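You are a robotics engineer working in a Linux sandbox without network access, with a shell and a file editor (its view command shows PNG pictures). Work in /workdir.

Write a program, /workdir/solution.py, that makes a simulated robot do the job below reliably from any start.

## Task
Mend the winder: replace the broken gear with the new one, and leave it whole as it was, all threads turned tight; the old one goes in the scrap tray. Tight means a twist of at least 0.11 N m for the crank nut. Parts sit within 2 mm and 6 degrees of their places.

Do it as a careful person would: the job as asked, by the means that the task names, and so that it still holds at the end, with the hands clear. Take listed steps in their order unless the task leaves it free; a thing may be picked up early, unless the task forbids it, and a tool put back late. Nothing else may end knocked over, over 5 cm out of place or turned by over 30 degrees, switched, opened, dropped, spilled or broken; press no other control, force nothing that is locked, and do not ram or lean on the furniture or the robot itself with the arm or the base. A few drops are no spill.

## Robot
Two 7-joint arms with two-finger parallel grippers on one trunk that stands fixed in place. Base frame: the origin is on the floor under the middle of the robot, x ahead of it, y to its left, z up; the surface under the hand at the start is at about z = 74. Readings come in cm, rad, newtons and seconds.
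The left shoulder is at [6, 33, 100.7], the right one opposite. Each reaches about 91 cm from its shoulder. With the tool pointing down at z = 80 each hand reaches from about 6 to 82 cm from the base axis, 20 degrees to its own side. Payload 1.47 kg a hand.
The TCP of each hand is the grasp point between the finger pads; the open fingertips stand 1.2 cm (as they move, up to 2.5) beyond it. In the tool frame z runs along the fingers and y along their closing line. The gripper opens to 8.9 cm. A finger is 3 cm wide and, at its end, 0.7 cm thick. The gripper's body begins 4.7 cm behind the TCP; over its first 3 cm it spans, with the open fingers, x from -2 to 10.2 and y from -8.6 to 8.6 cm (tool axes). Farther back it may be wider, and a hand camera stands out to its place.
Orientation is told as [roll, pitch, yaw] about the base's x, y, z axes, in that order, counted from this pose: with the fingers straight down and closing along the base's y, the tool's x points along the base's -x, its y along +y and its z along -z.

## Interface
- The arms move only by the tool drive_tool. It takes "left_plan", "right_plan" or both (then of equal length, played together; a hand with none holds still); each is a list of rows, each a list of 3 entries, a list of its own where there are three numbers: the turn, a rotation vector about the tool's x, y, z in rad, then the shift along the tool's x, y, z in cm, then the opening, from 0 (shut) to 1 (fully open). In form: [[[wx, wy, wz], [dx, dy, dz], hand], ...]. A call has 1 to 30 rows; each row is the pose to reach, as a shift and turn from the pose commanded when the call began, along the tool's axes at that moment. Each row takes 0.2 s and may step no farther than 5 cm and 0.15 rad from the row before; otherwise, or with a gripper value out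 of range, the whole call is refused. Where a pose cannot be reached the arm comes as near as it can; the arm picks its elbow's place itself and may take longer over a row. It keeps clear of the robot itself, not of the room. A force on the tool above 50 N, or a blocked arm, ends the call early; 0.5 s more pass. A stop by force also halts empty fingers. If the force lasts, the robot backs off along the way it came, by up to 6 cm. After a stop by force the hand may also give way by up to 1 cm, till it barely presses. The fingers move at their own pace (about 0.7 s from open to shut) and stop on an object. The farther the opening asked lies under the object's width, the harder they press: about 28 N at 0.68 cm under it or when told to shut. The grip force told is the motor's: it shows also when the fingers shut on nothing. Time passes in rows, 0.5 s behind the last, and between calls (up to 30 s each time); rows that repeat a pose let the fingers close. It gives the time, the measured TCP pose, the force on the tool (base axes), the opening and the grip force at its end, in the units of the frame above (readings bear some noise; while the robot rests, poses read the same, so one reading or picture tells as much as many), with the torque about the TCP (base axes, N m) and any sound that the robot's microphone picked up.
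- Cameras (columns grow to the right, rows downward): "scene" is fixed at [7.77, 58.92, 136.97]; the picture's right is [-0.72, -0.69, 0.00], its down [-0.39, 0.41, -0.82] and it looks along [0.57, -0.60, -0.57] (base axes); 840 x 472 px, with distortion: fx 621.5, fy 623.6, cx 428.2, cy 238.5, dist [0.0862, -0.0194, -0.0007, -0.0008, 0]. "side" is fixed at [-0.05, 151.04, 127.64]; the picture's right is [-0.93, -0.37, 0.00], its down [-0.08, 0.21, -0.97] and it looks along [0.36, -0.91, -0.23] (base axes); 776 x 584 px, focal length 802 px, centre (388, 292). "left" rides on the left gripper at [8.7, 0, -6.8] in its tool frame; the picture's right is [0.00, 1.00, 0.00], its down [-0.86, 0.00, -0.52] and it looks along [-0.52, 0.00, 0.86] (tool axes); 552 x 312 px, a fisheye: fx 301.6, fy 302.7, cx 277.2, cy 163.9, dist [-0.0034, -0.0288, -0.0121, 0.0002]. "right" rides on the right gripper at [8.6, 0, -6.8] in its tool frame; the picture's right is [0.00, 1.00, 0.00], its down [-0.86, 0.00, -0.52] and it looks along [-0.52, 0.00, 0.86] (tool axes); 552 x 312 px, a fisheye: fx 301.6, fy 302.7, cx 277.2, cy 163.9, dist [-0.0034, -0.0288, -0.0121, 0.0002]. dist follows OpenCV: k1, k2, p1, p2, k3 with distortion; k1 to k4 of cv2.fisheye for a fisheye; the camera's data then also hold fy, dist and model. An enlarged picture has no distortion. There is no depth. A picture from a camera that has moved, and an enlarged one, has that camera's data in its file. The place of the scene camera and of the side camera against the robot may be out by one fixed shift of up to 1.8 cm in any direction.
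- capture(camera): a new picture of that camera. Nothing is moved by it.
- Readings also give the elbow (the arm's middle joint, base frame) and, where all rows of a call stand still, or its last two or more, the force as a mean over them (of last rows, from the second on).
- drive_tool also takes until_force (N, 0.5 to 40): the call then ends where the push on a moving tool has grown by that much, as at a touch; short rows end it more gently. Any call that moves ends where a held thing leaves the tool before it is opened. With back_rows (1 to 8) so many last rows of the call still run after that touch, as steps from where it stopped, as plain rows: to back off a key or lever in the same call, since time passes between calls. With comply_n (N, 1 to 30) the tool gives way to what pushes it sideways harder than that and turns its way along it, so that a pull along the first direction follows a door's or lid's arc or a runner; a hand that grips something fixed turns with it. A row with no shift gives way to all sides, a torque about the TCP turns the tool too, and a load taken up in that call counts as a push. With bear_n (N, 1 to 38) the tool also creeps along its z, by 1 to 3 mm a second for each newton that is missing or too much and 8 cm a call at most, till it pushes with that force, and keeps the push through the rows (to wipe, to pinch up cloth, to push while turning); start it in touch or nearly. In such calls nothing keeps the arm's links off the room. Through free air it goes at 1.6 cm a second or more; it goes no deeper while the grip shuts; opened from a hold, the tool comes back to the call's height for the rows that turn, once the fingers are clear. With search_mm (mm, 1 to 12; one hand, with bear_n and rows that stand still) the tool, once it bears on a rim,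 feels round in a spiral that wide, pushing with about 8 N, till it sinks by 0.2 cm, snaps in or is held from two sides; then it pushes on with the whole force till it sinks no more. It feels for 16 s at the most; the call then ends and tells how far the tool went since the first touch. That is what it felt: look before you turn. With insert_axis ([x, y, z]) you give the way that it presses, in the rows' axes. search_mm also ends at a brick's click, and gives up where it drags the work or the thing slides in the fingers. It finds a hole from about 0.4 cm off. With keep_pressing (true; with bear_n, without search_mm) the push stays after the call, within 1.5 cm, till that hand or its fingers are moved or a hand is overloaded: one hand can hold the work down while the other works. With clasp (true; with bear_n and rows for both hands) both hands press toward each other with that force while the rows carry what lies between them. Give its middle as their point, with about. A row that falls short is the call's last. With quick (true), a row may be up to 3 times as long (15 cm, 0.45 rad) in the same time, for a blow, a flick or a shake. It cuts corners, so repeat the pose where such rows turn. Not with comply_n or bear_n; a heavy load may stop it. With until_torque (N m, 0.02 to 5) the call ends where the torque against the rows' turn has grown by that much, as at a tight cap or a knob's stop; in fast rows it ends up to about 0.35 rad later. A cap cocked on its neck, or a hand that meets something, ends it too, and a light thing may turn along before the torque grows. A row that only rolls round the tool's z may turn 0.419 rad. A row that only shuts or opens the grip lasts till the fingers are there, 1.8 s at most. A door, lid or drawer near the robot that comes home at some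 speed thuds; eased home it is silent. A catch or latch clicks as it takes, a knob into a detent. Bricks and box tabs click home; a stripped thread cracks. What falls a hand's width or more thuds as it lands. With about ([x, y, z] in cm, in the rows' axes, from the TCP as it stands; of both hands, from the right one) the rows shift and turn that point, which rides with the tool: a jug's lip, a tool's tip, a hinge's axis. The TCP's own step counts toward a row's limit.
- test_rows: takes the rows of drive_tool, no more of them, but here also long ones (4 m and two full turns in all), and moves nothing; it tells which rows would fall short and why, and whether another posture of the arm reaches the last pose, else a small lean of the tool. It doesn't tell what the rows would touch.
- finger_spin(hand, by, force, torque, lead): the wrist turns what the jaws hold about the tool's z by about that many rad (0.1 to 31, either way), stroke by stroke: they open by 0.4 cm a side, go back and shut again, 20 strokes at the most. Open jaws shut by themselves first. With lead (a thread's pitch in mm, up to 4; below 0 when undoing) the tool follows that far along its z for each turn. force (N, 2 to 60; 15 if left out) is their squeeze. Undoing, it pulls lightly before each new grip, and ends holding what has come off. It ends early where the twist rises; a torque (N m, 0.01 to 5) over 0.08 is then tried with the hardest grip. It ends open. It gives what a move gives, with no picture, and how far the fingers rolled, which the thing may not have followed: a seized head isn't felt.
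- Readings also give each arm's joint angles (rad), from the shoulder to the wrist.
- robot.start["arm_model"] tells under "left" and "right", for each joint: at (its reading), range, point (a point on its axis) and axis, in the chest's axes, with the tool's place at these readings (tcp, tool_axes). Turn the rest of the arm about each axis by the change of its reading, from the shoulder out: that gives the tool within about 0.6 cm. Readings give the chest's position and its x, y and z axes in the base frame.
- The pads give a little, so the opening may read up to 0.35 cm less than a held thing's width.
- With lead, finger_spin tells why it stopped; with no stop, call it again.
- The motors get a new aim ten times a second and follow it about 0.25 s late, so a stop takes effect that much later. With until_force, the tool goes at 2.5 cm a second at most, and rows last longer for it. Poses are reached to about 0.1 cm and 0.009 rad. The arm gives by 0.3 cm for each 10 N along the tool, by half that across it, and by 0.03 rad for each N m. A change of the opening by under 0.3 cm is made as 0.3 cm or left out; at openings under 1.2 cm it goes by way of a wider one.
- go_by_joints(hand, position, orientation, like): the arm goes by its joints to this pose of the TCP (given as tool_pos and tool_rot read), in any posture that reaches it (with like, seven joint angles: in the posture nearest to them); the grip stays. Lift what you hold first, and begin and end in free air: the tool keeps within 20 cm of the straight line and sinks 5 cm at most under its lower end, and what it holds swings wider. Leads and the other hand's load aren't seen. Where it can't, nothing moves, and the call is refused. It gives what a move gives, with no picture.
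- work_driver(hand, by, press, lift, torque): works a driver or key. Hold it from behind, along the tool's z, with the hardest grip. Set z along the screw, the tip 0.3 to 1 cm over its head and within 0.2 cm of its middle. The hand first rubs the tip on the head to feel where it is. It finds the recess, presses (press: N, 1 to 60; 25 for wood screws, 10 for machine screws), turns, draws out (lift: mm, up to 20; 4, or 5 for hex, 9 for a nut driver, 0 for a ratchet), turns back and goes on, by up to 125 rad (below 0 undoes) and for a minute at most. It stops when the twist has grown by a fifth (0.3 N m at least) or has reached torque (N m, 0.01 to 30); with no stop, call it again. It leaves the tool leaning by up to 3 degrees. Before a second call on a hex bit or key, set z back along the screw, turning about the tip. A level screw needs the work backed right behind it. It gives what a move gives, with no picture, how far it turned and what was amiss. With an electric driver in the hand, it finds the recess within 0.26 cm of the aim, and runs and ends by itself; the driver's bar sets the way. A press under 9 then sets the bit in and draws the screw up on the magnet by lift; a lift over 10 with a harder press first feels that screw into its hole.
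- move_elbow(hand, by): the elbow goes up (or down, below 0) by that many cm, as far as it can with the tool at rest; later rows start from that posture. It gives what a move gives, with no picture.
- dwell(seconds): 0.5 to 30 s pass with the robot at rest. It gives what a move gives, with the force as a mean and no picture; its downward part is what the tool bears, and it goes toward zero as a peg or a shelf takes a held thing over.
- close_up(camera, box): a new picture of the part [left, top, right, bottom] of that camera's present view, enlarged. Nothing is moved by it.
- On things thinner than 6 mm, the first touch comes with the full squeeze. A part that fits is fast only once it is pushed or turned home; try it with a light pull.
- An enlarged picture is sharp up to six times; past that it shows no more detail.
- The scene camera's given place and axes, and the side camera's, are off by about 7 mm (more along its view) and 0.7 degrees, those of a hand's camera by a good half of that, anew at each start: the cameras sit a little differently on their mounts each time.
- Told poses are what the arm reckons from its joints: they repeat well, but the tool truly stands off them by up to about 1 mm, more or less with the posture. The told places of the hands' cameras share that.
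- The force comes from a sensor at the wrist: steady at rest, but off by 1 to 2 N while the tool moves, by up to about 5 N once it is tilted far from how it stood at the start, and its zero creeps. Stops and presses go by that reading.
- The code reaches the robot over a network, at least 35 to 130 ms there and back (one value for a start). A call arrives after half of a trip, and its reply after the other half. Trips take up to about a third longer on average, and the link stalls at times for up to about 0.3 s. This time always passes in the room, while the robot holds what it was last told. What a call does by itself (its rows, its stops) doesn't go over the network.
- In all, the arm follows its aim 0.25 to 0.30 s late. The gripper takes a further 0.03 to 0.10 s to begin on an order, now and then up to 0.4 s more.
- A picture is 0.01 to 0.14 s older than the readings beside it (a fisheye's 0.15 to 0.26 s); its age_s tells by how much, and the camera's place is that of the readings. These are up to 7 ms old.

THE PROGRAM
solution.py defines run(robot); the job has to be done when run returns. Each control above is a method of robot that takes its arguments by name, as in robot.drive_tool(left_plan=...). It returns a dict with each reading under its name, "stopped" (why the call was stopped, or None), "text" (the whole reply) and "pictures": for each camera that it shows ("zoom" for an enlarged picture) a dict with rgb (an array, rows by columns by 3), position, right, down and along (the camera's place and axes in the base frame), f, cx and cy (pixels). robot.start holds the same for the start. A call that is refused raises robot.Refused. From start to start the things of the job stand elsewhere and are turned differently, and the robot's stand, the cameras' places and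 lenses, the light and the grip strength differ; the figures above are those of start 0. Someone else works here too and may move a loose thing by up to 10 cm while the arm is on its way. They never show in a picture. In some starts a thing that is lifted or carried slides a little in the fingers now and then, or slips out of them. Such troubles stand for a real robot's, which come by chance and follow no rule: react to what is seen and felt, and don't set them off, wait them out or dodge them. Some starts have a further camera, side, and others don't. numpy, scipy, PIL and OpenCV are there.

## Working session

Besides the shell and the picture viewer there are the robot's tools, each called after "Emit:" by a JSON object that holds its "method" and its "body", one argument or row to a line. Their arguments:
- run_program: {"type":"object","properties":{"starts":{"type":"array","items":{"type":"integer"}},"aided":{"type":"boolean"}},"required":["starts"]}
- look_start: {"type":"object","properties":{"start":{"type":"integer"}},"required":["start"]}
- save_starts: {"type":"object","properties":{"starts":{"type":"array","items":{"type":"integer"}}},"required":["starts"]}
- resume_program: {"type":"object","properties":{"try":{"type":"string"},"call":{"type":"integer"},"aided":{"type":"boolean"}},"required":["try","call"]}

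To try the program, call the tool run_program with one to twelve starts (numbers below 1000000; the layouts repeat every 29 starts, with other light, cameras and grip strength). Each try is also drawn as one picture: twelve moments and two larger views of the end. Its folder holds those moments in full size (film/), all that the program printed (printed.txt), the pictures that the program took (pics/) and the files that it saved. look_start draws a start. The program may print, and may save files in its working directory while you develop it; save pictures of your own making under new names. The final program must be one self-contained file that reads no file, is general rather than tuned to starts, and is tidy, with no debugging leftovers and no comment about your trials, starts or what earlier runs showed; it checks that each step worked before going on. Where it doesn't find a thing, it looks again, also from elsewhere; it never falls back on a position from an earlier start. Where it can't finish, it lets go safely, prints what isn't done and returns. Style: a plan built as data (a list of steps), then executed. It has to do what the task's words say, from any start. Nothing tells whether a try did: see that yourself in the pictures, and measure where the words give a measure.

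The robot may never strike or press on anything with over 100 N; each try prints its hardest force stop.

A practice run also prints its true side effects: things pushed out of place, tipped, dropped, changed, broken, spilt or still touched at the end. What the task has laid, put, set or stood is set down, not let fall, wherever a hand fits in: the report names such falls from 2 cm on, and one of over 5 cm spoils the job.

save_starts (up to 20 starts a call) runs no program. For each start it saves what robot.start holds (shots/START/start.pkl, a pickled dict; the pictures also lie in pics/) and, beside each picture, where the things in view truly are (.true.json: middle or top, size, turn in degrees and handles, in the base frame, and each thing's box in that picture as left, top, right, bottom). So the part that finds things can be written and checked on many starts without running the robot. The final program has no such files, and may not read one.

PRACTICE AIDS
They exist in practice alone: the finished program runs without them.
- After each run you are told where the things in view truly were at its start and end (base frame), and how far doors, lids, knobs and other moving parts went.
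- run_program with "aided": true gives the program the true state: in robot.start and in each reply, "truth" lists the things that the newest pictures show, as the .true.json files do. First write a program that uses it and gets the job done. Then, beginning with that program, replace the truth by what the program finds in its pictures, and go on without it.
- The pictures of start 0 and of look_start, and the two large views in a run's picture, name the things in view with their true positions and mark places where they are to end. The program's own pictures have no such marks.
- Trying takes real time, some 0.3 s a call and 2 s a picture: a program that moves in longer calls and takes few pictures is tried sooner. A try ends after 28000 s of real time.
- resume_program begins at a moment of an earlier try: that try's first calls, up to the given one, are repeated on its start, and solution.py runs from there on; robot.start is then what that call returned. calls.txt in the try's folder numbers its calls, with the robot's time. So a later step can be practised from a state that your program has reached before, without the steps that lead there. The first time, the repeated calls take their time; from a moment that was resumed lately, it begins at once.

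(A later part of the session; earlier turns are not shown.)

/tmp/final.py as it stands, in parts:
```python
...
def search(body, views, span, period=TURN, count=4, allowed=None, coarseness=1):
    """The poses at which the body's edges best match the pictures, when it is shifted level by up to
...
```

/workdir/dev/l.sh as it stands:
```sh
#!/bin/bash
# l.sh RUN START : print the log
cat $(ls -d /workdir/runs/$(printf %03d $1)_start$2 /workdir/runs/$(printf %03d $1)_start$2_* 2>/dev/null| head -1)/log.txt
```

```bash
cd /workdir; dev/l.sh 53 181 | grep -n -B28 -A22 "TROUBLE something" | cut -c1-260
```

```text
184-[ 48   168]     fit in see_held v[17] score 0.12 n230 [62.44 21.59 76.46] y-99.6 t28.3
185-[ 48   168]     fit in see_held v[17] score 0.15 n228 [62.43 21.56 76.02] y-99.5 t28.7
186-[ 48   168]     fit in see_held v[17] score 0.17 n231 [62.45 21.58 75.59] y-99.6 t28.7
187-[ 48   168]     fit in see_held v[17] score 0.24 n237 [62.41 21.53 75.16] y-99.7 t26.9
188-[ 48   168]     fit in see_held v[17] score 0.20 n244 [62.43 21.59 74.88] y-99.8 t27.9
189-[ 48   168]     fit in see_held v[17] score 0.24 n239 [62.41 21.58 74.49] y-99.9 t27.3
190-[ 48   168]     fit in see_held v[17] score 0.24 n231 [62.36 21.55 74.09] y-99.9 t25.6
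191-[ 48   168]     fit in see_held v[17] score 0.16 n270 [65.99 25.89 77.23] y-99.7 t28.7
192-[ 48   168]     fit in see_held v[17] score 0.17 n279 [66.02 25.91 76.83] y-99.7 t28.7
193-[ 48   168]     fit in see_held v[17] score 0.17 n295 [65.99 25.89 76.42] y-99.7 t28.7
194-[ 48   168]     fit in see_held v[17] score 0.16 n310 [65.98 25.89 76.02] y-99.7 t28.7
195-[ 48   168]     fit in see_held v[17] score 0.19 n318 [65.98 25.88 75.61] y-99.7 t28.7
196-[ 48   168]     fit in see_held v[17] score 0.15 n325 [66.00 25.91 75.23] y-99.7 t28.6
197-[ 48   168]     fit in see_held v[17] score 0.12 n345 [65.99 25.89 74.83] y-99.7 t28.7
198-[ 48   168]     fit in see_held v[17] score 0.12 n364 [65.99 25.92 74.42] y-99.7 t28.7
199-[ 48   168]     fit in see_held v[17] score 0.09 n377 [66.02 25.93 74.06] y-99.7 t28.6
200-[ 48   168]     fit in see_held v[17] score 0.17 n272 [66.01 25.92 77.22] y-99.7 t29.3
201-[ 48   168]     fit in see_held v[17] score 0.19 n286 [66.06 25.95 76.83] y-99.7 t30.1
202-[ 48   168]     fit in see_held v[17] score 0.17 n308 [66.04 25.94 76.37] y-99.7 t30.3
203-[ 48   168]     fit in see_held v[17] score 0.18 n317 [66.04 25.93 76.00] y-99.7 t30.3
204-[ 48   168]     fit in see_held v[17] score 0.17 n319 [66.01 25.90 75.66] y-99.7 t29.2
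205-[ 48   168]     fit in see_held v[17] score 0.14 n327 [66.01 25.92 75.20] y-99.7 t28.8
206-[ 48   168]     fit in see_held v[17] score 0.10 n365 [66.04 25.95 74.85] y-99.6 t30.2
207-[ 48   168]     fit in see_held v[17] score 0.10 n372 [66.02 25.93 74.42] y-99.7 t29.0
208-[ 48   168]     fit in see_held v[17] score 0.09 n377 [66.02 25.92 74.04] y-99.6 t29.4
209-[ 48   168]    = cone [64.23 23.76 76.50] y-99.7 t0.0 seat [13.35 -2.09  0.  ]
210-[ 49   177]    . l drive 1  -> [64.12, 23.72, 84.37] [0.0, 0.002, 0.878] F [0.5, -0.3, 0.4] T [0.04, 0.02, 0.0] o 3.2 J [0.2, 0.5, -0.1, 1.7, 0.0, 0.9, -2.1]  
211-[ 50   178]    . l drive 3 {'until_force': 4} -> [64.15, 23.77, 84.25] [0.0, 0.0, 0.876] F [0.6, 0.1, -0.7] T [0.0, 0.07, 0.0] o 3.2 J [0.2, 0.5, -0.1, 1.7, 0.0, 0.9, -2.1] row 3: F changed by as much as was asked; the commanded pose now lies on the row's 
212:[ 50   178]    TROUBLE something is in the way of the cone
213-[ 50   178]  recover cone
214-[ 50   178]   see_held left
215-[ 51   178]    fit in see_held v[18] score 0.17 n213 [64.17 23.74 76.40] y-99.8 t0.1
216-[ 51   178]    fit in see_held v[18] score 0.15 n233 [64.15 23.75 75.97] y-99.8 t0.0
217-[ 51   178]    fit in see_held v[18] score 0.13 n248 [64.13 23.76 75.58] y-99.8 t0.0
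218-[ 51   178]    fit in see_held v[18] score 0.12 n260 [64.13 23.78 75.18] y-99.8 t0.0
219-[ 51   178]    fit in see_held v[18] score 0.11 n272 [64.12 23.76 74.76] y-99.8 t0.0
220-[ 51   178]    fit in see_held v[18] score 0.11 n285 [64.15 23.78 74.42] y-99.8 t0.0
221-[ 51   178]    fit in see_held v[18] score 0.14 n296 [64.11 23.72 73.92] y-99.8 t0.0
222-[ 51   178]    fit in see_held v[18] score 0.16 n300 [64.12 23.76 73.56] y-99.8 t0.1
223-[ 51   178]    fit in see_held v[18] score 0.13 n304 [64.16 23.78 73.16] y-99.8 t0.0
224-[ 51   178]    fit in see_held v[18] score 0.17 n212 [64.17 23.77 76.35] y-99.8 t0.4
225-[ 51   178]    fit in see_held v[18] score 0.17 n230 [64.14 23.75 75.98] y-99.8 t0.4
226-[ 51   178]    fit in see_held v[18] score 0.13 n246 [64.12 23.74 75.60] y-99.8 t0.2
227-[ 51   178]    fit in see_held v[18] score 0.13 n261 [64.14 23.78 75.17] y-99.8 t0.2
228-[ 51   178]    fit in see_held v[18] score 0.11 n273 [64.12 23.75 74.79] y-99.8 t0.4
229-[ 51   178]    fit in see_held v[18] score 0.15 n287 [64.14 23.78 74.41] y-99.8 t0.9
230-[ 51   178]    fit in see_held v[18] score 0.14 n294 [64.13 23.74 73.94] y-99.8 t1.6
231-[ 51   178]    fit in see_held v[18] score 0.17 n299 [64.14 23.76 73.56] y-99.8 t0.5
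232-[ 51   178]    fit in see_held v[18] score 0.13 n299 [64.16 23.79 73.16] y-99.8 t0.3
233-[ 51   178]    fit in see_held v[18] score 0.14 n214 [63.62 23.06 76.42] y-99.8 t8.6
234-[ 51   178]    fit in see_held v[18] score 0.16 n236 [63.58 23.05 76.01] y-99.8 t8.6
--
451-[ 55   189]      fit in see_held v[19] score 0.20 n228 [52.21 18.06 76.22] y-99.7 t29.6
452-[ 55   189]      fit in see_held v[19] score 0.22 n227 [52.17 18.04 75.84] y-99.8 t28.5
453-[ 55   189]      fit in see_held v[19] score 0.23 n232 [52.14 18.04 75.45] y-99.8 t27.4
454-[ 55   189]      fit in see_held v[19] score 0.25 n236 [52.14 18.10 75.05] y-99.9 t27.2
455-[ 55   189]      fit in see_held v[19] score 0.26 n239 [52.11 18.07 74.78] y-99.9 t25.7
456-[ 55   189]      fit in see_held v[19] score 0.14 n249 [52.16 18.08 74.32] y-99.9 t29.1
457-[ 55   189]      fit in see_held v[19] score 0.16 n258 [52.13 18.04 73.83] y-99.9 t28.9
458-[ 55   189]      fit in see_held v[19] score 0.15 n269 [55.73 22.37 77.06] y-99.8 t28.7
459-[ 55   189]      fit in see_held v[19] score 0.17 n277 [55.76 22.39 76.69] y-99.8 t28.7
460-[ 55   189]      fit in see_held v[19] score 0.16 n293 [55.74 22.38 76.23] y-99.8 t28.7
461-[ 55   189]      fit in see_held v[19] score 0.17 n309 [55.73 22.37 75.84] y-99.8 t28.7
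462-[ 55   189]      fit in see_held v[19] score 0.17 n317 [55.74 22.37 75.51] y-99.8 t28.7
463-[ 55   189]      fit in see_held v[19] score 0.14 n326 [55.75 22.39 75.09] y-99.8 t28.7
464-[ 55   189]      fit in see_held v[19] score 0.11 n347 [55.77 22.40 74.62] y-99.8 t28.7
465-[ 55   189]      fit in see_held v[19] score 0.10 n365 [55.75 22.41 74.23] y-99.8 t28.7
466-[ 55   189]      fit in see_held v[19] score 0.07 n377 [55.79 22.42 73.83] y-99.8 t28.7
467-[ 55   189]      fit in see_held v[19] score 0.18 n275 [55.79 22.42 77.02] y-99.8 t30.0
468-[ 55   189]      fit in see_held v[19] score 0.17 n279 [55.77 22.39 76.72] y-99.8 t28.9
469-[ 55   189]      fit in see_held v[19] score 0.18 n304 [55.80 22.44 76.23] y-99.8 t30.1
470-[ 55   189]      fit in see_held v[19] score 0.18 n317 [55.77 22.41 75.81] y-99.8 t30.1
471-[ 55   189]      fit in see_held v[19] score 0.16 n319 [55.78 22.42 75.48] y-99.8 t29.4
472-[ 55   189]      fit in see_held v[19] score 0.13 n332 [55.80 22.43 75.02] y-99.8 t29.4
473-[ 55   189]      fit in see_held v[19] score 0.10 n364 [55.79 22.43 74.63] y-99.7 t30.3
474-[ 55   189]      fit in see_held v[19] score 0.10 n368 [55.76 22.40 74.25] y-99.8 t28.9
475-[ 55   189]      fit in see_held v[19] score 0.07 n378 [55.80 22.43 73.85] y-99.8 t29.6
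476-[ 55   189]     = cone [53.98 20.25 76.33] y-99.8 t0.0 seat [13.16 -2.27  0.  ]
477-[ 56   196]     . l drive 1  -> [53.99, 20.26, 84.23] [0.0, 0.0, 0.876] F [0.2, -0.2, -0.9] T [0.04, 0.02, 0.0] o 3.2 J [0.3, 0.3, -0.0, 2.1, 0.0, 0.8, -2.0]  
478-[ 57   197]     . l drive 3 {'until_force': 4} -> [53.94, 20.24, 83.98] [0.0, 0.0, 0.876] F [0.4, -0.2, -0.4] T [0.05, 0.05, 0.0] o 3.2 J [0.3, 0.3, -0.0, 2.1, 0.0, 0.8, -2.0] row 3: F changed by as much as was asked; the commanded pose now lies on the row
479:[ 57   197]     TROUBLE something is in the way of the cone
480-[ 57   197]   set_down left
481-[ 58   198]    . l drive 13 {'until_force': 3} -> [53.96, 20.24, 83.95] [0.0, 0.0, 0.876] F [0.4, 0.2, -0.6] T [-0.01, 0.05, 0.0] o 3.2 J [0.3, 0.3, -0.0, 2.1, 0.0, 0.8, -2.0] row 3: F changed by as much as was asked; the commanded pose now lies on the row
482-[ 58   198]    release left cone
483-[ 59   199]     . l drive 1  -> [53.96, 20.24, 83.95] [0.0, 0.0, 0.876] F [0.5, 0.1, -0.2] T [-0.01, 0.07, 0.0] o 6.01 J [0.3, 0.3, -0.0, 2.1, 0.0, 0.8, -2.0]  
484-[ 60   201]     . l drive 5  -> [53.9, 20.28, 88.41] [0.0, 0.0, 0.876] F [0.3, 0.0, -0.5] T [0.0, 0.05, 0.0] o 6.01 J [0.3, 0.2, -0.0, 2.1, 0.0, 0.9, -2.0]  
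485-[ 60   201]    = cone [53.96 20.24 76.06] y-99.8 t0.0 seat [13.17 -2.54  0.  ]
486-[ 61   203]   . l drive 6  -> [53.89, 20.23, 94.5] [0.0, 0.0, 0.876] F [0.2, -0.1, -0.2] T [0.02, 0.05, 0.0] o 6.01 J [0.3, 0.1, -0.0, 2.0, 0.0, 1.1, -2.0]  
487-[ 61   203]  review cone
488-[ 61   203]   locate cone
489-[ 61   203]    hunt cone
490-[ 62   204]     . l drive 4  -> [50.17, 15.72, 93.27] [0.0, 0.0, 0.876] F [0.4, 0.0, 0.1] T [0.01, 0.07, 0.0] o 6.01 J [0.3, 0.1, 0.0, 2.1, -0.0, 1.0, -1.9]  
491-[ 63   205]     . l drive 1  -> [50.18, 15.73, 93.28] [0.0, 0.0, 0.876] F [0.5, -0.1, 0.1] T [0.01, 0.07, 0.0] o 8.89 J [0.3, 0.1, 0.0, 2.1, -0.0, 1.0, -1.9]  
492-[ 64   205]     sight cone v[20] [53.96 20.24 76.02] 4s 0.69 [50.26 15.26 76.42] y142.7 t47.0 next 0.41/t37 0.39/t21 0.38/t22 0.36/t71 0.35
493-[ 64   205]     examine cone
494-[ 65   211]      . l drive 3  -> [49.31, 14.79, 93.0] [0.0, 0.0, 0.876] F [0.3, 0.0, -0.1] T [0.0, 0.05, 0.0] o 8.89 J [0.3, 0.0, 0.1, 2.1, -0.0, 1.0, -1.9]  
495-[ 67   215]      . l drive 13  -> [53.82, 14.59, 93.01] [0.003, -0.002, 2.188] F [0.6, -0.5, -0.6] T [0.08, 0.09, 0.0] o 8.89 J [0.4, 0.2, -0.0, 1.9, 0.0, 1.0, -0.6]  
496-[ 68   215]      fit in sightings v[21, 22] score 0.68 n678 [50.29 15.29 76.24] y142.5 t47.2
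497-[ 68   215]      fit in sightings v[21, 22] score 0.67 n674 [50.29 15.29 76.23] y149.6 t47.2
498-[ 68   215]      fit in sightings v[21, 22] score 0.68 n674 [50.29 15.29 76.24] y143.9 t47.2
499-[ 68   215]      fit in sightings v[21, 22] score 0.35 n648 [50.43 15.47 75.96] y147.0 t38.2
500-[ 68   215]      fit in sightings v[21, 22] score 0.68 n676 [50.29 15.29 76.24] y139.1 t47.2
501-[ 68   215]      fit in sightings v[21, 22] score 0.68 n673 [50.29 15.29 76.24] y137.5 t47.2
```

```bash
cd /workdir; dev/l.sh 53 172 | grep -n -B24 -A34 "TROUBLE the fingers" | cut -c1-260
```

```text
(no output)
```

```bash
cd /workdir; dev/l.sh 53 181 | grep -v "fit in" | sed -n 36,130p | cut -c1-230; ls runs/053_start181 | grep -E "o01[0-9]|o02[0-2]"
```

```text
[ 24   103]   . r drive 13  -> [66.78, -16.11, 93.25] [0.0, 0.0, -1.049] F [0.0, 0.0, 0.2] T [-0.01, 0.0, 0.0] o 8.89 J [0.2, 0.6, 0.1, 1.3, -0.1, 1.2, -1.8]  
[ 25   103]   sight new gear v[9] [ 69.57 -21.26  76.02] 5s 0.71 [70.23 -21.93 74.03] y6.4 t0.6 next 0.28/t13 0.23/t18 0.18/t46 0.14/t37 0.13
[ 25   103]   examine new gear
[ 25   103]    calibrate right new gear
[ 26   110]     . r drive 5  -> [69.42, -20.22, 86.42] [0.0, 0.0, -1.049] F [-0.3, 0.5, 0.9] T [-0.08, -0.05, 0.0] o 8.89 J [0.1, 0.7, 0.1, 1.3, -0.1, 1.1, -1.8]  
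[ 27   110]     fit new gear v[10] (True,) score 0.84 n558 flat [70.14 -21.93 74.01] y6.3 t0.0 1.4s
[ 28   115]     . r drive 13  -> [71.66, -20.65, 86.47] [0.004, -0.001, -2.351] F [-0.2, 0.4, 0.3] T [-0.06, -0.04, 0.01] o 8.89 J [0.2, 0.8, -0.1, 1.2, 0.1, 1.2, -0.6]  
[ 29   115]     fit new gear v[11] (True,) score 0.84 n555 flat [69.66 -22.12 74.02] y6.3 t0.0 1.4s
[ 30   120]     . r drive 14  -> [71.22, -23.22, 88.67] [0.0, 0.002, 2.621] F [-0.1, 0.6, 0.7] T [-0.09, -0.02, 0.01] o 8.89 J [0.4, 0.8, -0.3, 1.2, 0.2, 1.2, 0.6]  
[ 31   120]     fit new gear v[12] (True,) score 0.85 n556 free [69.32 -21.65 73.96] y6.4 t0.2 1.3s
[ 32   125]     . r drive 13  -> [64.31, -21.59, 89.73] [-0.316, 0.433, 1.976] F [-0.1, 0.3, 0.7] T [-0.03, 0.03, -0.02] o 8.89 J [1.1, 0.4, -0.9, 2.1, -0.2, 0.4, 1.6]  
[ 33   125]     fit new gear v[13] (True,) score 0.81 n564 flat [69.78 -21.69 74.01] y6.3 t0.0 1.4s
[ 33   125]    = mount [-0.11  0.08 -0.91] [ 0.05 -0.23  0.06]
[ 34   129]    . r drive 7  -> [71.13, -24.66, 89.32] [0.0, 0.004, 2.047] F [0.3, 0.2, 0.7] T [-0.04, 0.03, 0.0] o 8.89 J [0.4, 0.8, -0.5, 1.2, 0.3, 1.2, 1.1]  
[ 36   133]    . r drive 14  -> [72.97, -21.13, 92.42] [0.003, 0.002, -2.93] F [0.1, 0.3, 0.4] T [-0.04, 0.01, 0.01] o 8.89 J [0.3, 0.8, -0.2, 0.9, 0.2, 1.4, -0.1]  
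[ 37   133]    sight new gear v[14, 15] [ 69.78 -21.69  76.41] 10s 0.76 [69.82 -21.72 74.85] y6.3 t0.1 next 
[ 37   133]    fit new gear v[14, 15] (True,) score 0.76 n1123 free [69.82 -21.72 74.85] y6.3 t0.1 2.1s
[ 37   133] carry_out  cone
[ 37   133]  review cone
[ 37   133]  = cone [62.90 10.40 78.61] y-99.8 t0.1 seat [0. 0. 0.]
[ 37   133]  choose_grasp cone 
[ 37   133]  approach left cone 
[ 38   146]   . l drive 1  -> [43.97, 45.01, 97.64] [-0.002, 0.002, 1.044] F [0.3, 0.0, -0.6] T [0.0, 0.05, 0.0] o 6.01 J [0.0, -0.3, -0.3, 2.3, -0.1, 1.1, -2.3]  
[ 38   146]   withdraw right
[ 39   150]    . r drive 13  -> [44.0, -44.97, 97.81] [0.0, 0.0, 3.14] F [0.1, 0.5, 0.2] T [-0.08, 0.0, 0.0] o 8.89 J [0.2, -0.3, -0.5, 2.3, -0.1, 1.1, -0.2]  
[ 40   153]   . l drive 14  -> [62.95, 10.41, 90.89] [0.002, 0.001, 0.876] F [0.4, 0.0, -0.4] T [0.0, 0.06, 0.0] o 6.01 J [0.4, 0.5, -0.0, 1.5, 0.0, 1.1, -1.9]  
[ 41   153]   fit winder v[16] (False,) score 0.74 n1021 flat [61.17 1.05 74.81] y-99.8 t0.0 0.9s
[ 42   155]   . l drive 1  -> [62.81, 10.46, 89.93] [0.002, 0.001, 0.876] F [0.3, 0.3, 0.0] T [-0.05, 0.06, 0.0] o 6.01 J [0.4, 0.5, -0.0, 1.5, 0.0, 1.1, -1.9]  
[ 43   158]   . l drive 10 {'until_force': 5} -> [62.8, 10.5, 86.44] [0.002, 0.001, 0.876] F [0.6, -0.1, -0.1] T [0.01, 0.09, 0.0] o 6.01 J [0.4, 0.6, 0.0, 1.5, 0.0, 1.0, -1.9]  
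[ 44   160]  . l drive 1  -> [62.81, 10.49, 86.48] [0.002, 0.001, 0.876] F [0.5, -0.1, -0.2] T [0.0, 0.05, 0.0] o 3.59 J [0.4, 0.6, 0.0, 1.5, 0.0, 1.0, -1.9]  
[ 44   160]  lift left cone
[ 45   162]   . l drive 6 {'until_force': 9} -> [62.88, 10.5, 88.75] [0.0, 0.0, 0.876] F [0.4, 0.1, 0.6] T [-0.02, 0.05, 0.0] o 3.2 J [0.4, 0.6, 0.0, 1.5, 0.0, 1.1, -1.9]  
[ 45   162]  park left
[ 45   162]   lay left 
[ 45   162]    carry left 
[ 46   165]     . l drive 11  -> [63.99, 22.44, 90.49] [0.003, -0.002, 0.878] F [0.4, 2.1, 0.0] T [0.12, 0.04, -0.01] o 3.2 J [0.2, 0.5, -0.0, 1.6, 0.0, 1.1, -2.1]  
[ 47   168]     . l drive 5 {'until_force': 5} -> [64.23, 23.76, 84.39] [0.0, 0.0, 0.878] F [0.5, 1.2, 3.0] T [-0.02, 0.13, -0.03] o 3.2 J [0.2, 0.5, -0.1, 1.7, 0.0, 0.9, -2.1]  
[ 47   168]    see_held left
[ 48   168]    = cone [64.23 23.76 76.50] y-99.7 t0.0 seat [13.35 -2.09  0.  ]
[ 49   177]    . l drive 1  -> [64.12, 23.72, 84.37] [0.0, 0.002, 0.878] F [0.5, -0.3, 0.4] T [0.04, 0.02, 0.0] o 3.2 J [0.2, 0.5, -0.1, 1.7, 0.0, 0.9, -2.1]  
[ 50   178]    . l drive 3 {'until_force': 4} -> [64.15, 23.77, 84.25] [0.0, 0.0, 0.876] F [0.6, 0.1, -0.7] T [0.0, 0.07, 0.0] o 3.2 J [0.2, 0.5, -0.1, 1.7, 0.0, 0.9, -2.1] row 3: F changed by as much as was asked; the commanded p
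[ 50   178]    TROUBLE something is in the way of the cone
[ 50   178]  recover cone
[ 50   178]   see_held left
[ 51   178]   = cone [64.15 23.77 76.36] y-99.8 t0.0 seat [13.35 -2.23  0.  ]
[ 51   178]   lift left cone
[ 52   184]    . l drive 3 {'until_force': 9} -> [64.14, 23.66, 85.32] [0.0, 0.0, 0.876] F [0.6, 0.3, -0.9] T [-0.04, 0.08, 0.0] o 3.2 J [0.2, 0.5, -0.1, 1.7, 0.0, 0.9, -2.1]  
[ 52   184]   park left
[ 52   184]    lay left 
[ 52   184]     carry left 
[ 53   186]      . l drive 2  -> [60.07, 22.35, 85.15] [-0.002, 0.0, 0.876] F [0.6, -0.1, -0.9] T [0.02, 0.09, 0.0] o 3.2 J [0.2, 0.4, -0.0, 1.9, 0.0, 0.9, -2.1]  
[ 54   189]      . l drive 5 {'until_force': 5} -> [53.98, 20.25, 84.22] [0.0, 0.0, 0.876] F [0.2, -0.4, -0.8] T [0.08, 0.04, 0.0] o 3.2 J [0.3, 0.3, -0.0, 2.1, 0.0, 0.8, -2.0]  
[ 54   189]     see_held left
[ 55   189]     = cone [53.98 20.25 76.33] y-99.8 t0.0 seat [13.16 -2.27  0.  ]
[ 56   196]     . l drive 1  -> [53.99, 20.26, 84.23] [0.0, 0.0, 0.876] F [0.2, -0.2, -0.9] T [0.04, 0.02, 0.0] o 3.2 J [0.3, 0.3, -0.0, 2.1, 0.0, 0.8, -2.0]  
[ 57   197]     . l drive 3 {'until_force': 4} -> [53.94, 20.24, 83.98] [0.0, 0.0, 0.876] F [0.4, -0.2, -0.4] T [0.05, 0.05, 0.0] o 3.2 J [0.3, 0.3, -0.0, 2.1, 0.0, 0.8, -2.0] row 3: F changed by as much as was asked; the commande
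[ 57   197]     TROUBLE something is in the way of the cone
[ 57   197]   set_down left
[ 58   198]    . l drive 13 {'until_force': 3} -> [53.96, 20.24, 83.95] [0.0, 0.0, 0.876] F [0.4, 0.2, -0.6] T [-0.01, 0.05, 0.0] o 3.2 J [0.3, 0.3, -0.0, 2.1, 0.0, 0.8, -2.0] row 3: F changed by as much as was asked; the commande
[ 58   198]    release left cone
[ 59   199]     . l drive 1  -> [53.96, 20.24, 83.95] [0.0, 0.0, 0.876] F [0.5, 0.1, -0.2] T [-0.01, 0.07, 0.0] o 6.01 J [0.3, 0.3, -0.0, 2.1, 0.0, 0.8, -2.0]  
[ 60   201]     . l drive 5  -> [53.9, 20.28, 88.41] [0.0, 0.0, 0.876] F [0.3, 0.0, -0.5] T [0.0, 0.05, 0.0] o 6.01 J [0.3, 0.2, -0.0, 2.1, 0.0, 0.9, -2.0]  
[ 60   201]    = cone [53.96 20.24 76.06] y-99.8 t0.0 seat [13.17 -2.54  0.  ]
[ 61   203]   . l drive 6  -> [53.89, 20.23, 94.5] [0.0, 0.0, 0.876] F [0.2, -0.1, -0.2] T [0.02, 0.05, 0.0] o 6.01 J [0.3, 0.1, -0.0, 2.0, 0.0, 1.1, -2.0]  
[ 61   203]  review cone
[ 61   203]   locate cone
[ 61   203]    hunt cone
[ 62   204]     . l drive 4  -> [50.17, 15.72, 93.27] [0.0, 0.0, 0.876] F [0.4, 0.0, 0.1] T [0.01, 0.07, 0.0] o 6.01 J [0.3, 0.1, 0.0, 2.1, -0.0, 1.0, -1.9]  
[ 63   205]     . l drive 1  -> [50.18, 15.73, 93.28] [0.0, 0.0, 0.876] F [0.5, -0.1, 0.1] T [0.01, 0.07, 0.0] o 8.89 J [0.3, 0.1, 0.0, 2.1, -0.0, 1.0, -1.9]  
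[ 64   205]     sight cone v[20] [53.96 20.24 76.02] 4s 0.69 [50.26 15.26 76.42] y142.7 t47.0 next 0.41/t37 0.39/t21 0.38/t22 0.36/t71 0.35
[ 64   205]     examine cone
[ 65   211]      . l drive 3  -> [49.31, 14.79, 93.0] [0.0, 0.0, 0.876] F [0.3, 0.0, -0.1] T [0.0, 0.05, 0.0] o 8.89 J [0.3, 0.0, 0.1, 2.1, -0.0, 1.0, -1.9]  
[ 67   215]      . l drive 13  -> [53.82, 14.59, 93.01] [0.003, -0.002, 2.188] F [0.6, -0.5, -0.6] T [0.08, 0.09, 0.0] o 8.89 J [0.4, 0.2, -0.0, 1.9, 0.0, 1.0, -0.6]  
[ 68   215]      sight cone v[21, 22] [51.68 17.57 79.33] 10s 0.68 [50.29 15.29 76.24] y142.5 t47.2 next 0.30/t29 0.30/t29 0.29/t68
[ 68   215]      fit cone v[21, 22] (False,) score 0.68 n678 free [50.29 15.29 76.24] y142.5 t47.2 0.2s
[ 68   215]   = cone [50.29 15.29 76.24] y142.5 t47.2 seat [13.4  -2.36  0.82]
[ 68   215]  = cone [50.29 15.29 76.24] y142.5 t47.2 seat [13.4  -2.36  0.82]
[ 68   215] carry_out  nut
[ 68   215]  review nut
[ 68   215]  = nut [61.17 1.04 80.16] y-99.8 t0.0 seat [0. 0. 0.]
[ 68   215]  choose_grasp nut 
[ 68   215]  approach left nut 
[ 69   226]   . l drive 1  -> [53.82, 14.59, 93.02] [0.003, -0.002, 2.188] F [0.5, -0.2, -0.3] T [0.03, 0.07, 0.0] o 3.39 J [0.4, 0.2, -0.0, 1.9, 0.0, 1.0, -0.6]  
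[ 70   228]   . l drive 7  -> [61.14, 1.02, 87.47] [-0.003, 0.002, 2.445] F [0.3, -0.1, -0.2] T [0.02, 0.04, 0.0] o 3.39 J [0.5, 0.7, 0.0, 1.4, -0.0, 1.1, -0.2]  
[ 71   228]   fit winder v[23] (False,) score 0.62 n1337 flat [61.25 0.89 74.81] y-99.6 t0.1 0.8s
[ 72   230]   . l drive 1  -> [61.28, 0.87, 86.54] [-0.002, 0.002, 2.452] F [0.4, 0.0, 0.3] T [-0.01, 0.06, 0.01] o 3.39 J [0.5, 0.7, 0.0, 1.4, -0.0, 1.1, -0.2]  
[ 73   233]   . l drive 11 {'until_force': 5} -> [61.23, 0.85, 82.89] [-0.002, -0.002, 2.454] F [0.5, -0.1, -0.2] T [0.02, 0.07, 0.01] o 3.39 J [0.5, 0.7, 0.0, 1.4, -0.0, 1.0, -0.1]  
[ 74   234]  . l drive 1  -> [61.23, 0.85, 82.94] [-0.002, -0.002, 2.454] F [0.2, -0.1, -0.3] T [0.02, 0.04, 0.0] o 3.39 J [0.5, 0.7, 0.0, 1.4, -0.0, 1.0, -0.1]  
[ 75   294]  . l finge  {'by': -12.566370614359172, 'force': 25, 'lead': -1.0} -> [61.33, 0.93, 83.13] [-0.003, -0.009, -0.694] F [0.3, 0.0, -0.4] T [-0.01, 0.05, 0.0] o 3.24 J [0.8, 0.8, -0.4, 1.4, 0.4, 1.0, 2.8]  fingers rolled:
[ 76   295]  . l drive 1  -> [61.21, 0.9, 83.11] [0.0, -0.002, -0.696] F [0.3, -0.3, -0.6] T [0.05, 0.04, 0.0] o 3.24 J [0.8, 0.8, -0.4, 1.4, 0.3, 1.0, 2.8]  
[ 77   356]  . l finge  {'by': -12.566370614359172, 'force': 25, 'lead': -1.0} -> [61.26, 0.93, 83.32] [0.007, -0.009, -0.698] F [0.1, -0.4, -0.2] T [0.06, 0.03, 0.0] o 3.16 J [0.8, 0.7, -0.4, 1.4, 0.3, 1.0, 2.8]  fingers rolled: 
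[ 78   357]  . l drive 1  -> [61.27, 0.95, 83.3] [0.0, -0.004, -0.698] F [0.3, -0.3, -0.4] T [0.04, 0.04, 0.0] o 3.16 J [0.8, 0.7, -0.4, 1.4, 0.3, 1.0, 2.8]  
[ 79   418]  . l finge  {'by': -12.566370614359172, 'force': 25, 'lead': -1.0} -> [61.31, 0.93, 83.57] [-0.001, -0.012, -0.697] F [0.4, -0.1, -0.3] T [0.01, 0.06, 0.0] o 3.16 J [0.8, 0.7, -0.4, 1.4, 0.3, 1.0, 2.8]  fingers rolled:
[ 80   419]  . l drive 1  -> [61.21, 0.94, 83.57] [-0.002, 0.003, -0.694] F [0.6, 0.0, -0.4] T [0.01, 0.09, 0.0] o 3.16 J [0.8, 0.7, -0.4, 1.4, 0.3, 1.1, 2.8]  
[ 81   437]  . l finge  {'by': -12.566370614359172, 'force': 25, 'lead': -1.0} -> [61.25, 0.96, 84.09] [-0.003, 0.0, -0.689] F [0.4, -0.2, -0.6] T [0.03, 0.06, 0.0] o 2.03 J [0.8, 0.7, -0.4, 1.4, 0.3, 1.1, 2.8] it has come off its
o010_newgear.jpg
o011_newgear.jpg
o012_newgear.jpg
o013_calibrate.jpg
o013_newgear.jpg
o015_newgear.jpg
o015_sight.jpg
o015_sightings.jpg
o016_winder.jpg
o017_see_held.jpg
o018_see_held.jpg
o019_see_held.jpg
o020_sight.jpg
o022_cone.jpg
o022_sight.jpg
o022_sightings.jpg
```

```bash
cd /workdir; cat dev/l.sh; grep -v "fit in" runs/053_start172/log.txt | grep -n -B24 -A30 "TROUBLE the fingers" | cut -c1-230
```

```text
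#!/bin/bash
# l.sh RUN START : print the log
cat $(ls -d /workdir/runs/$(printf %03d $1)_start$2 /workdir/runs/$(printf %03d $1)_start$2_* 2>/dev/null| head -1)/log.txt
```

```bash
cd /workdir; cat dev/vv.py | head -30; python dev/vv.py 53.181 2 700 17 18 19 20; dev/l.sh 53 181 | grep "see_held v\[17\]" | sort -k8 -r | head -8
```

```text
import pickle,os,sys,glob,json,time
exec(compile(''.join(open(f).read() for f in sorted(glob.glob('/workdir/src/[a-z]_*.py'))),'src','exec'))
np.set_printoptions(precision=2,suppress=True,linewidth=180)
_v=open('/workdir/dev/vis.py').read(); exec(_v[_v.index('def overlay'):_v.index('def winder')])
def rundir(r):
    a=str(r).split('.'); return glob.glob(f'/workdir/runs/{int(a[0]):03d}_'+(f'start{a[1]}' if len(a)>1 else '*'))[0]
def load(r,n):
    d=pickle.load(open(f'{rundir(r)}/v{n:03d}.pkl','rb')); p=dict(d['pic']); p['rgb']=cv2.imdecode(p['rgb'],1)
    v=View(p,d['told'],d['mount'],Body(finger_shape(d['opening']),d['tool'])); v.d=d; v.name=f'{r}/{n}'; v.truth=d['truth']
    b=Bench(); b.board.pose=d['board']; b.base.riders=[]
    for k,(pose,found,on) in d['parts'].items():
        q=b.parts[k]; q.pose=pose; q.found=found
        if on: b.base.riders.append(q)
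    v.bench=b
    return v
def raw(v):
    im=v.rgb[...,::-1].copy(); cv2.putText(im,v.name,(4,16),0,.6,(0,255,255),1); return im
if __name__=='__main__' and sys.argv[0].endswith('vv.py'):
    r=sys.argv[1]; ims=[]
    for a in sys.argv[4:]:
        if a[0]=='o':
            for f in sorted(glob.glob(f'{rundir(r)}/o{int(a[1:]):03d}_*.jpg')):
                im=cv2.imread(f); cv2.putText(im,os.path.basename(f),(4,16),0,.6,(0,255,255),1); ims.append(im)
        else: ims.append(raw(load(r,int(a))))
    sheet(ims,int(sys.argv[2]),int(sys.argv[3]))
[ 48   168]     fit in see_held v[17] score 0.24 n239 [62.41 21.58 74.49] y-99.9 t27.3
[ 48   168]     fit in see_held v[17] score 0.24 n237 [62.41 21.53 75.16] y-99.7 t26.9
[ 48   168]     fit in see_held v[17] score 0.24 n231 [62.36 21.55 74.09] y-99.9 t25.6
[ 48   168]     fit in see_held v[17] score 0.23 n253 [63.05 22.42 74.45] y-99.7 t17.2
[ 48   168]     fit in see_held v[17] score 0.22 n253 [63.06 22.41 74.46] y-99.7 t17.2
[ 48   168]     fit in see_held v[17] score 0.21 n255 [63.04 22.41 74.07] y-99.8 t15.0
[ 48   168]     fit in see_held v[17] score 0.21 n246 [62.36 21.57 74.44] y-99.7 t28.6
[ 48   168]     fit in see_held v[17] score 0.21 n237 [62.40 21.53 75.21] y-99.7 t28.6
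```

View /tmp/a.png

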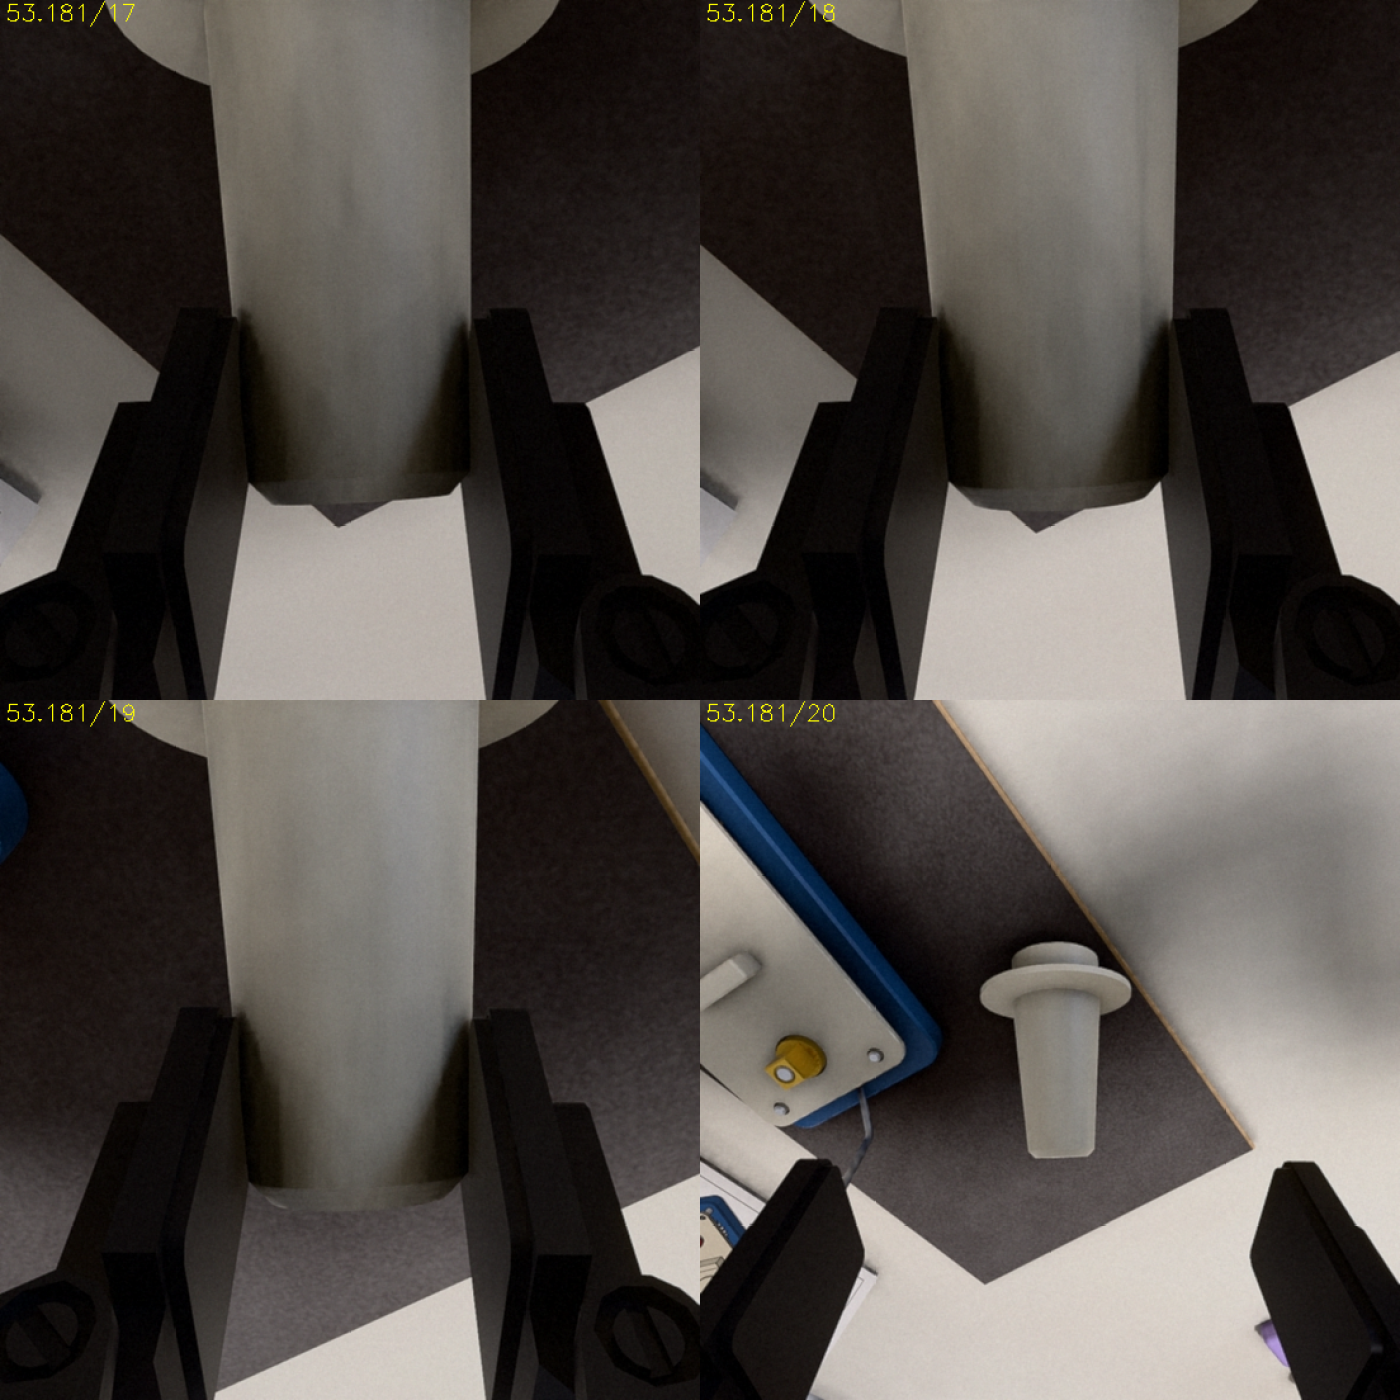

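```bash
cd /workdir; python - <<'E'
import glob,re
for f in sorted(glob.glob('runs/0[3-5]*_start*/log.txt')):
    L=open(f).read().split('\n'); 
    cur=None
    for i,l in enumerate(L):
        if re.search(r'see_held (left|right)',l): cur=[]; 
        elif cur is not None and 'fit in see_held' in l: cur.append(float(re.search(r'score ([-\d.]+)',l).group(1)))
        elif cur is not None and re.search(r'\] += ',l):
            m=re.search(r'= (.*?) \[.*? t([\d.]+)',l)
            if m and cur and (float(m.group(2))>4 or max(cur)<0.5): print(f.split('/')[1], l[:11], m.group(1), 'tilt',m.group(2),'best',max(cur),'n',len(cur))
            cur=None
E
```

```text
032_start105 [153   504] guard tilt 4.6 best 0.73 n 2
032_start105 [156   506] guard tilt 6.3 best 0.73 n 2
032_start106 [158   524] guard tilt 4.8 best 0.73 n 2
032_start108 [169   557] guard tilt 4.1 best 0.67 n 2
032_start110 [148   474] guard tilt 6.2 best 0.71 n 2
032_start110 [160   509] guard tilt 6.1 best 0.72 n 2
032_start110 [174   545] guard tilt 4.5 best 0.73 n 2
032_start111 [244   828] cone tilt 0.2 best 0.37 n 16
033_start115 [158   521] guard tilt 5.6 best 0.74 n 8
033_start115 [172   554] guard tilt 6.3 best 0.76 n 8
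033_start115 [186   593] guard tilt 5.3 best 0.76 n 8
033_start118 [158   506] guard tilt 4.6 best 0.69 n 8
033_start118 [161   509] guard tilt 6.4 best 0.71 n 8
033_start121 [186   615] guard tilt 4.8 best 0.67 n 8
033_start121 [189   617] guard tilt 5.6 best 0.69 n 8
037_start117 [245   701] nut tilt 16.7 best 0.87 n 16
038_start117 [278   805] nut tilt 112.5 best 0.55 n 56
039_start128 [154   573] new gear tilt 0.2 best 0.47 n 56
039_start133 [187   562] guard tilt 4.3 best 0.72 n 8
039_start133 [198   597] guard tilt 5.4 best 0.76 n 8
039_start133 [201   599] guard tilt 9.1 best 0.76 n 8
039_start134 [154   527] guard tilt 4.1 best 0.72 n 8
039_start134 [157   530] guard tilt 6.6 best 0.73 n 8
039_start134 [171   583] guard tilt 7.5 best 0.77 n 8
040_start136 [227   862] cone tilt 9.9 best 0.35 n 56
040_start136 [230   869] cone tilt 0.4 best 0.37 n 56
040_start136 [239   919] cone tilt 0.3 best 0.32 n 56
040_start137 [210   658] crank tilt 92.2 best 0.81 n 8
040_start137 [231   726] crank tilt 7.3 best 0.89 n 8
040_start146 [330  1116] cone tilt 106.1 best 0.84 n 8
040_start146 [353  1179] cone tilt 9.0 best 0.75 n 8
041_start136 [248   889] cone tilt 14.5 best 0.68 n 8
043_start149 [320  1135] cone tilt 106.7 best 0.9 n 8
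043_start149 [341  1179] cone tilt 8.6 best 0.67 n 8
043_start154 [ 90   451] crank tilt 91.0 best 0.7 n 8
043_start154 [129   601] crank tilt 6.9 best 0.72 n 8
043_start155 [ 90   455] nut tilt 178.1 best 0.56 n 8
043_start155 [170   670] nut tilt 88.6 best 0.67 n 8
043_start155 [192   716] nut tilt 12.2 best 0.91 n 8
043_start155 [449  1292] nut tilt 88.2 best 0.65 n 8
043_start156 [215   738] crank tilt 6.2 best 0.86 n 8
043_start157 [252   880] crank tilt 10.8 best 0.79 n 24
043_start157 [255   885] crank tilt 28.5 best 0.59 n 56
043_start159 [ 66   215] cone tilt 14.7 best 0.71 n 8
043_start159 [130   566] crank tilt 9.8 best 0.71 n 8
047_start155 [370  1083] nut tilt 105.0 best 0.67 n 8
047_start155 [393  1136] nut tilt 90.0 best 0.78 n 8
047_start155 [415  1188] nut tilt 8.3 best 0.89 n 8
048_start160 [ 84   448] crank tilt 90.8 best 0.77 n 8
048_start161 [130   365] cone tilt 14.2 best 0.62 n 8
048_start162 [ 90   452] crank tilt 5.0 best 0.76 n 24
048_start164 [260   872] nut tilt 105.9 best 0.68 n 8
048_start164 [281   918] nut tilt 8.9 best 0.9 n 8
048_start169 [106   540] crank tilt 93.4 best 0.69 n 8
048_start171 [ 80   263] cone tilt 106.9 best 0.9 n 8
048_start171 [122   366] cone tilt 9.1 best 0.69 n 8
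053_start181 [ 48   168] cone tilt 0.0 best 0.24 n 126
053_start181 [ 51   178] cone tilt 0.0 best 0.24 n 126
053_start181 [ 55   189] cone tilt 0.0 best 0.27 n 126
```

```bash
cd /workdir; grep -n -E "TROUBLE|carry_out" runs/053_start172/log.txt | cut -c1-200; ls runs | grep 172
```

```text
45:[ 27   104] carry_out  cone
87:[ 44   145] carry_out  nut
136:[ 68   380] carry_out  crank
152:[ 75   394]     TROUBLE the crank slipped out of the left hand
252:[115   610] carry_out  guard
294:[132   640] carry_out  broken gear
336:[149   670] carry_out  winder
358:[151   674] carry_out  new gear
534:[217   818] carry_out  guard
576:[236   865] carry_out  crank
657:[274   956] carry_out  nut
714:[300  1161] carry_out  cone
804:[319  1201] carry_out  crank
807:[319  1201]  carry_out  cone
053_start172
```

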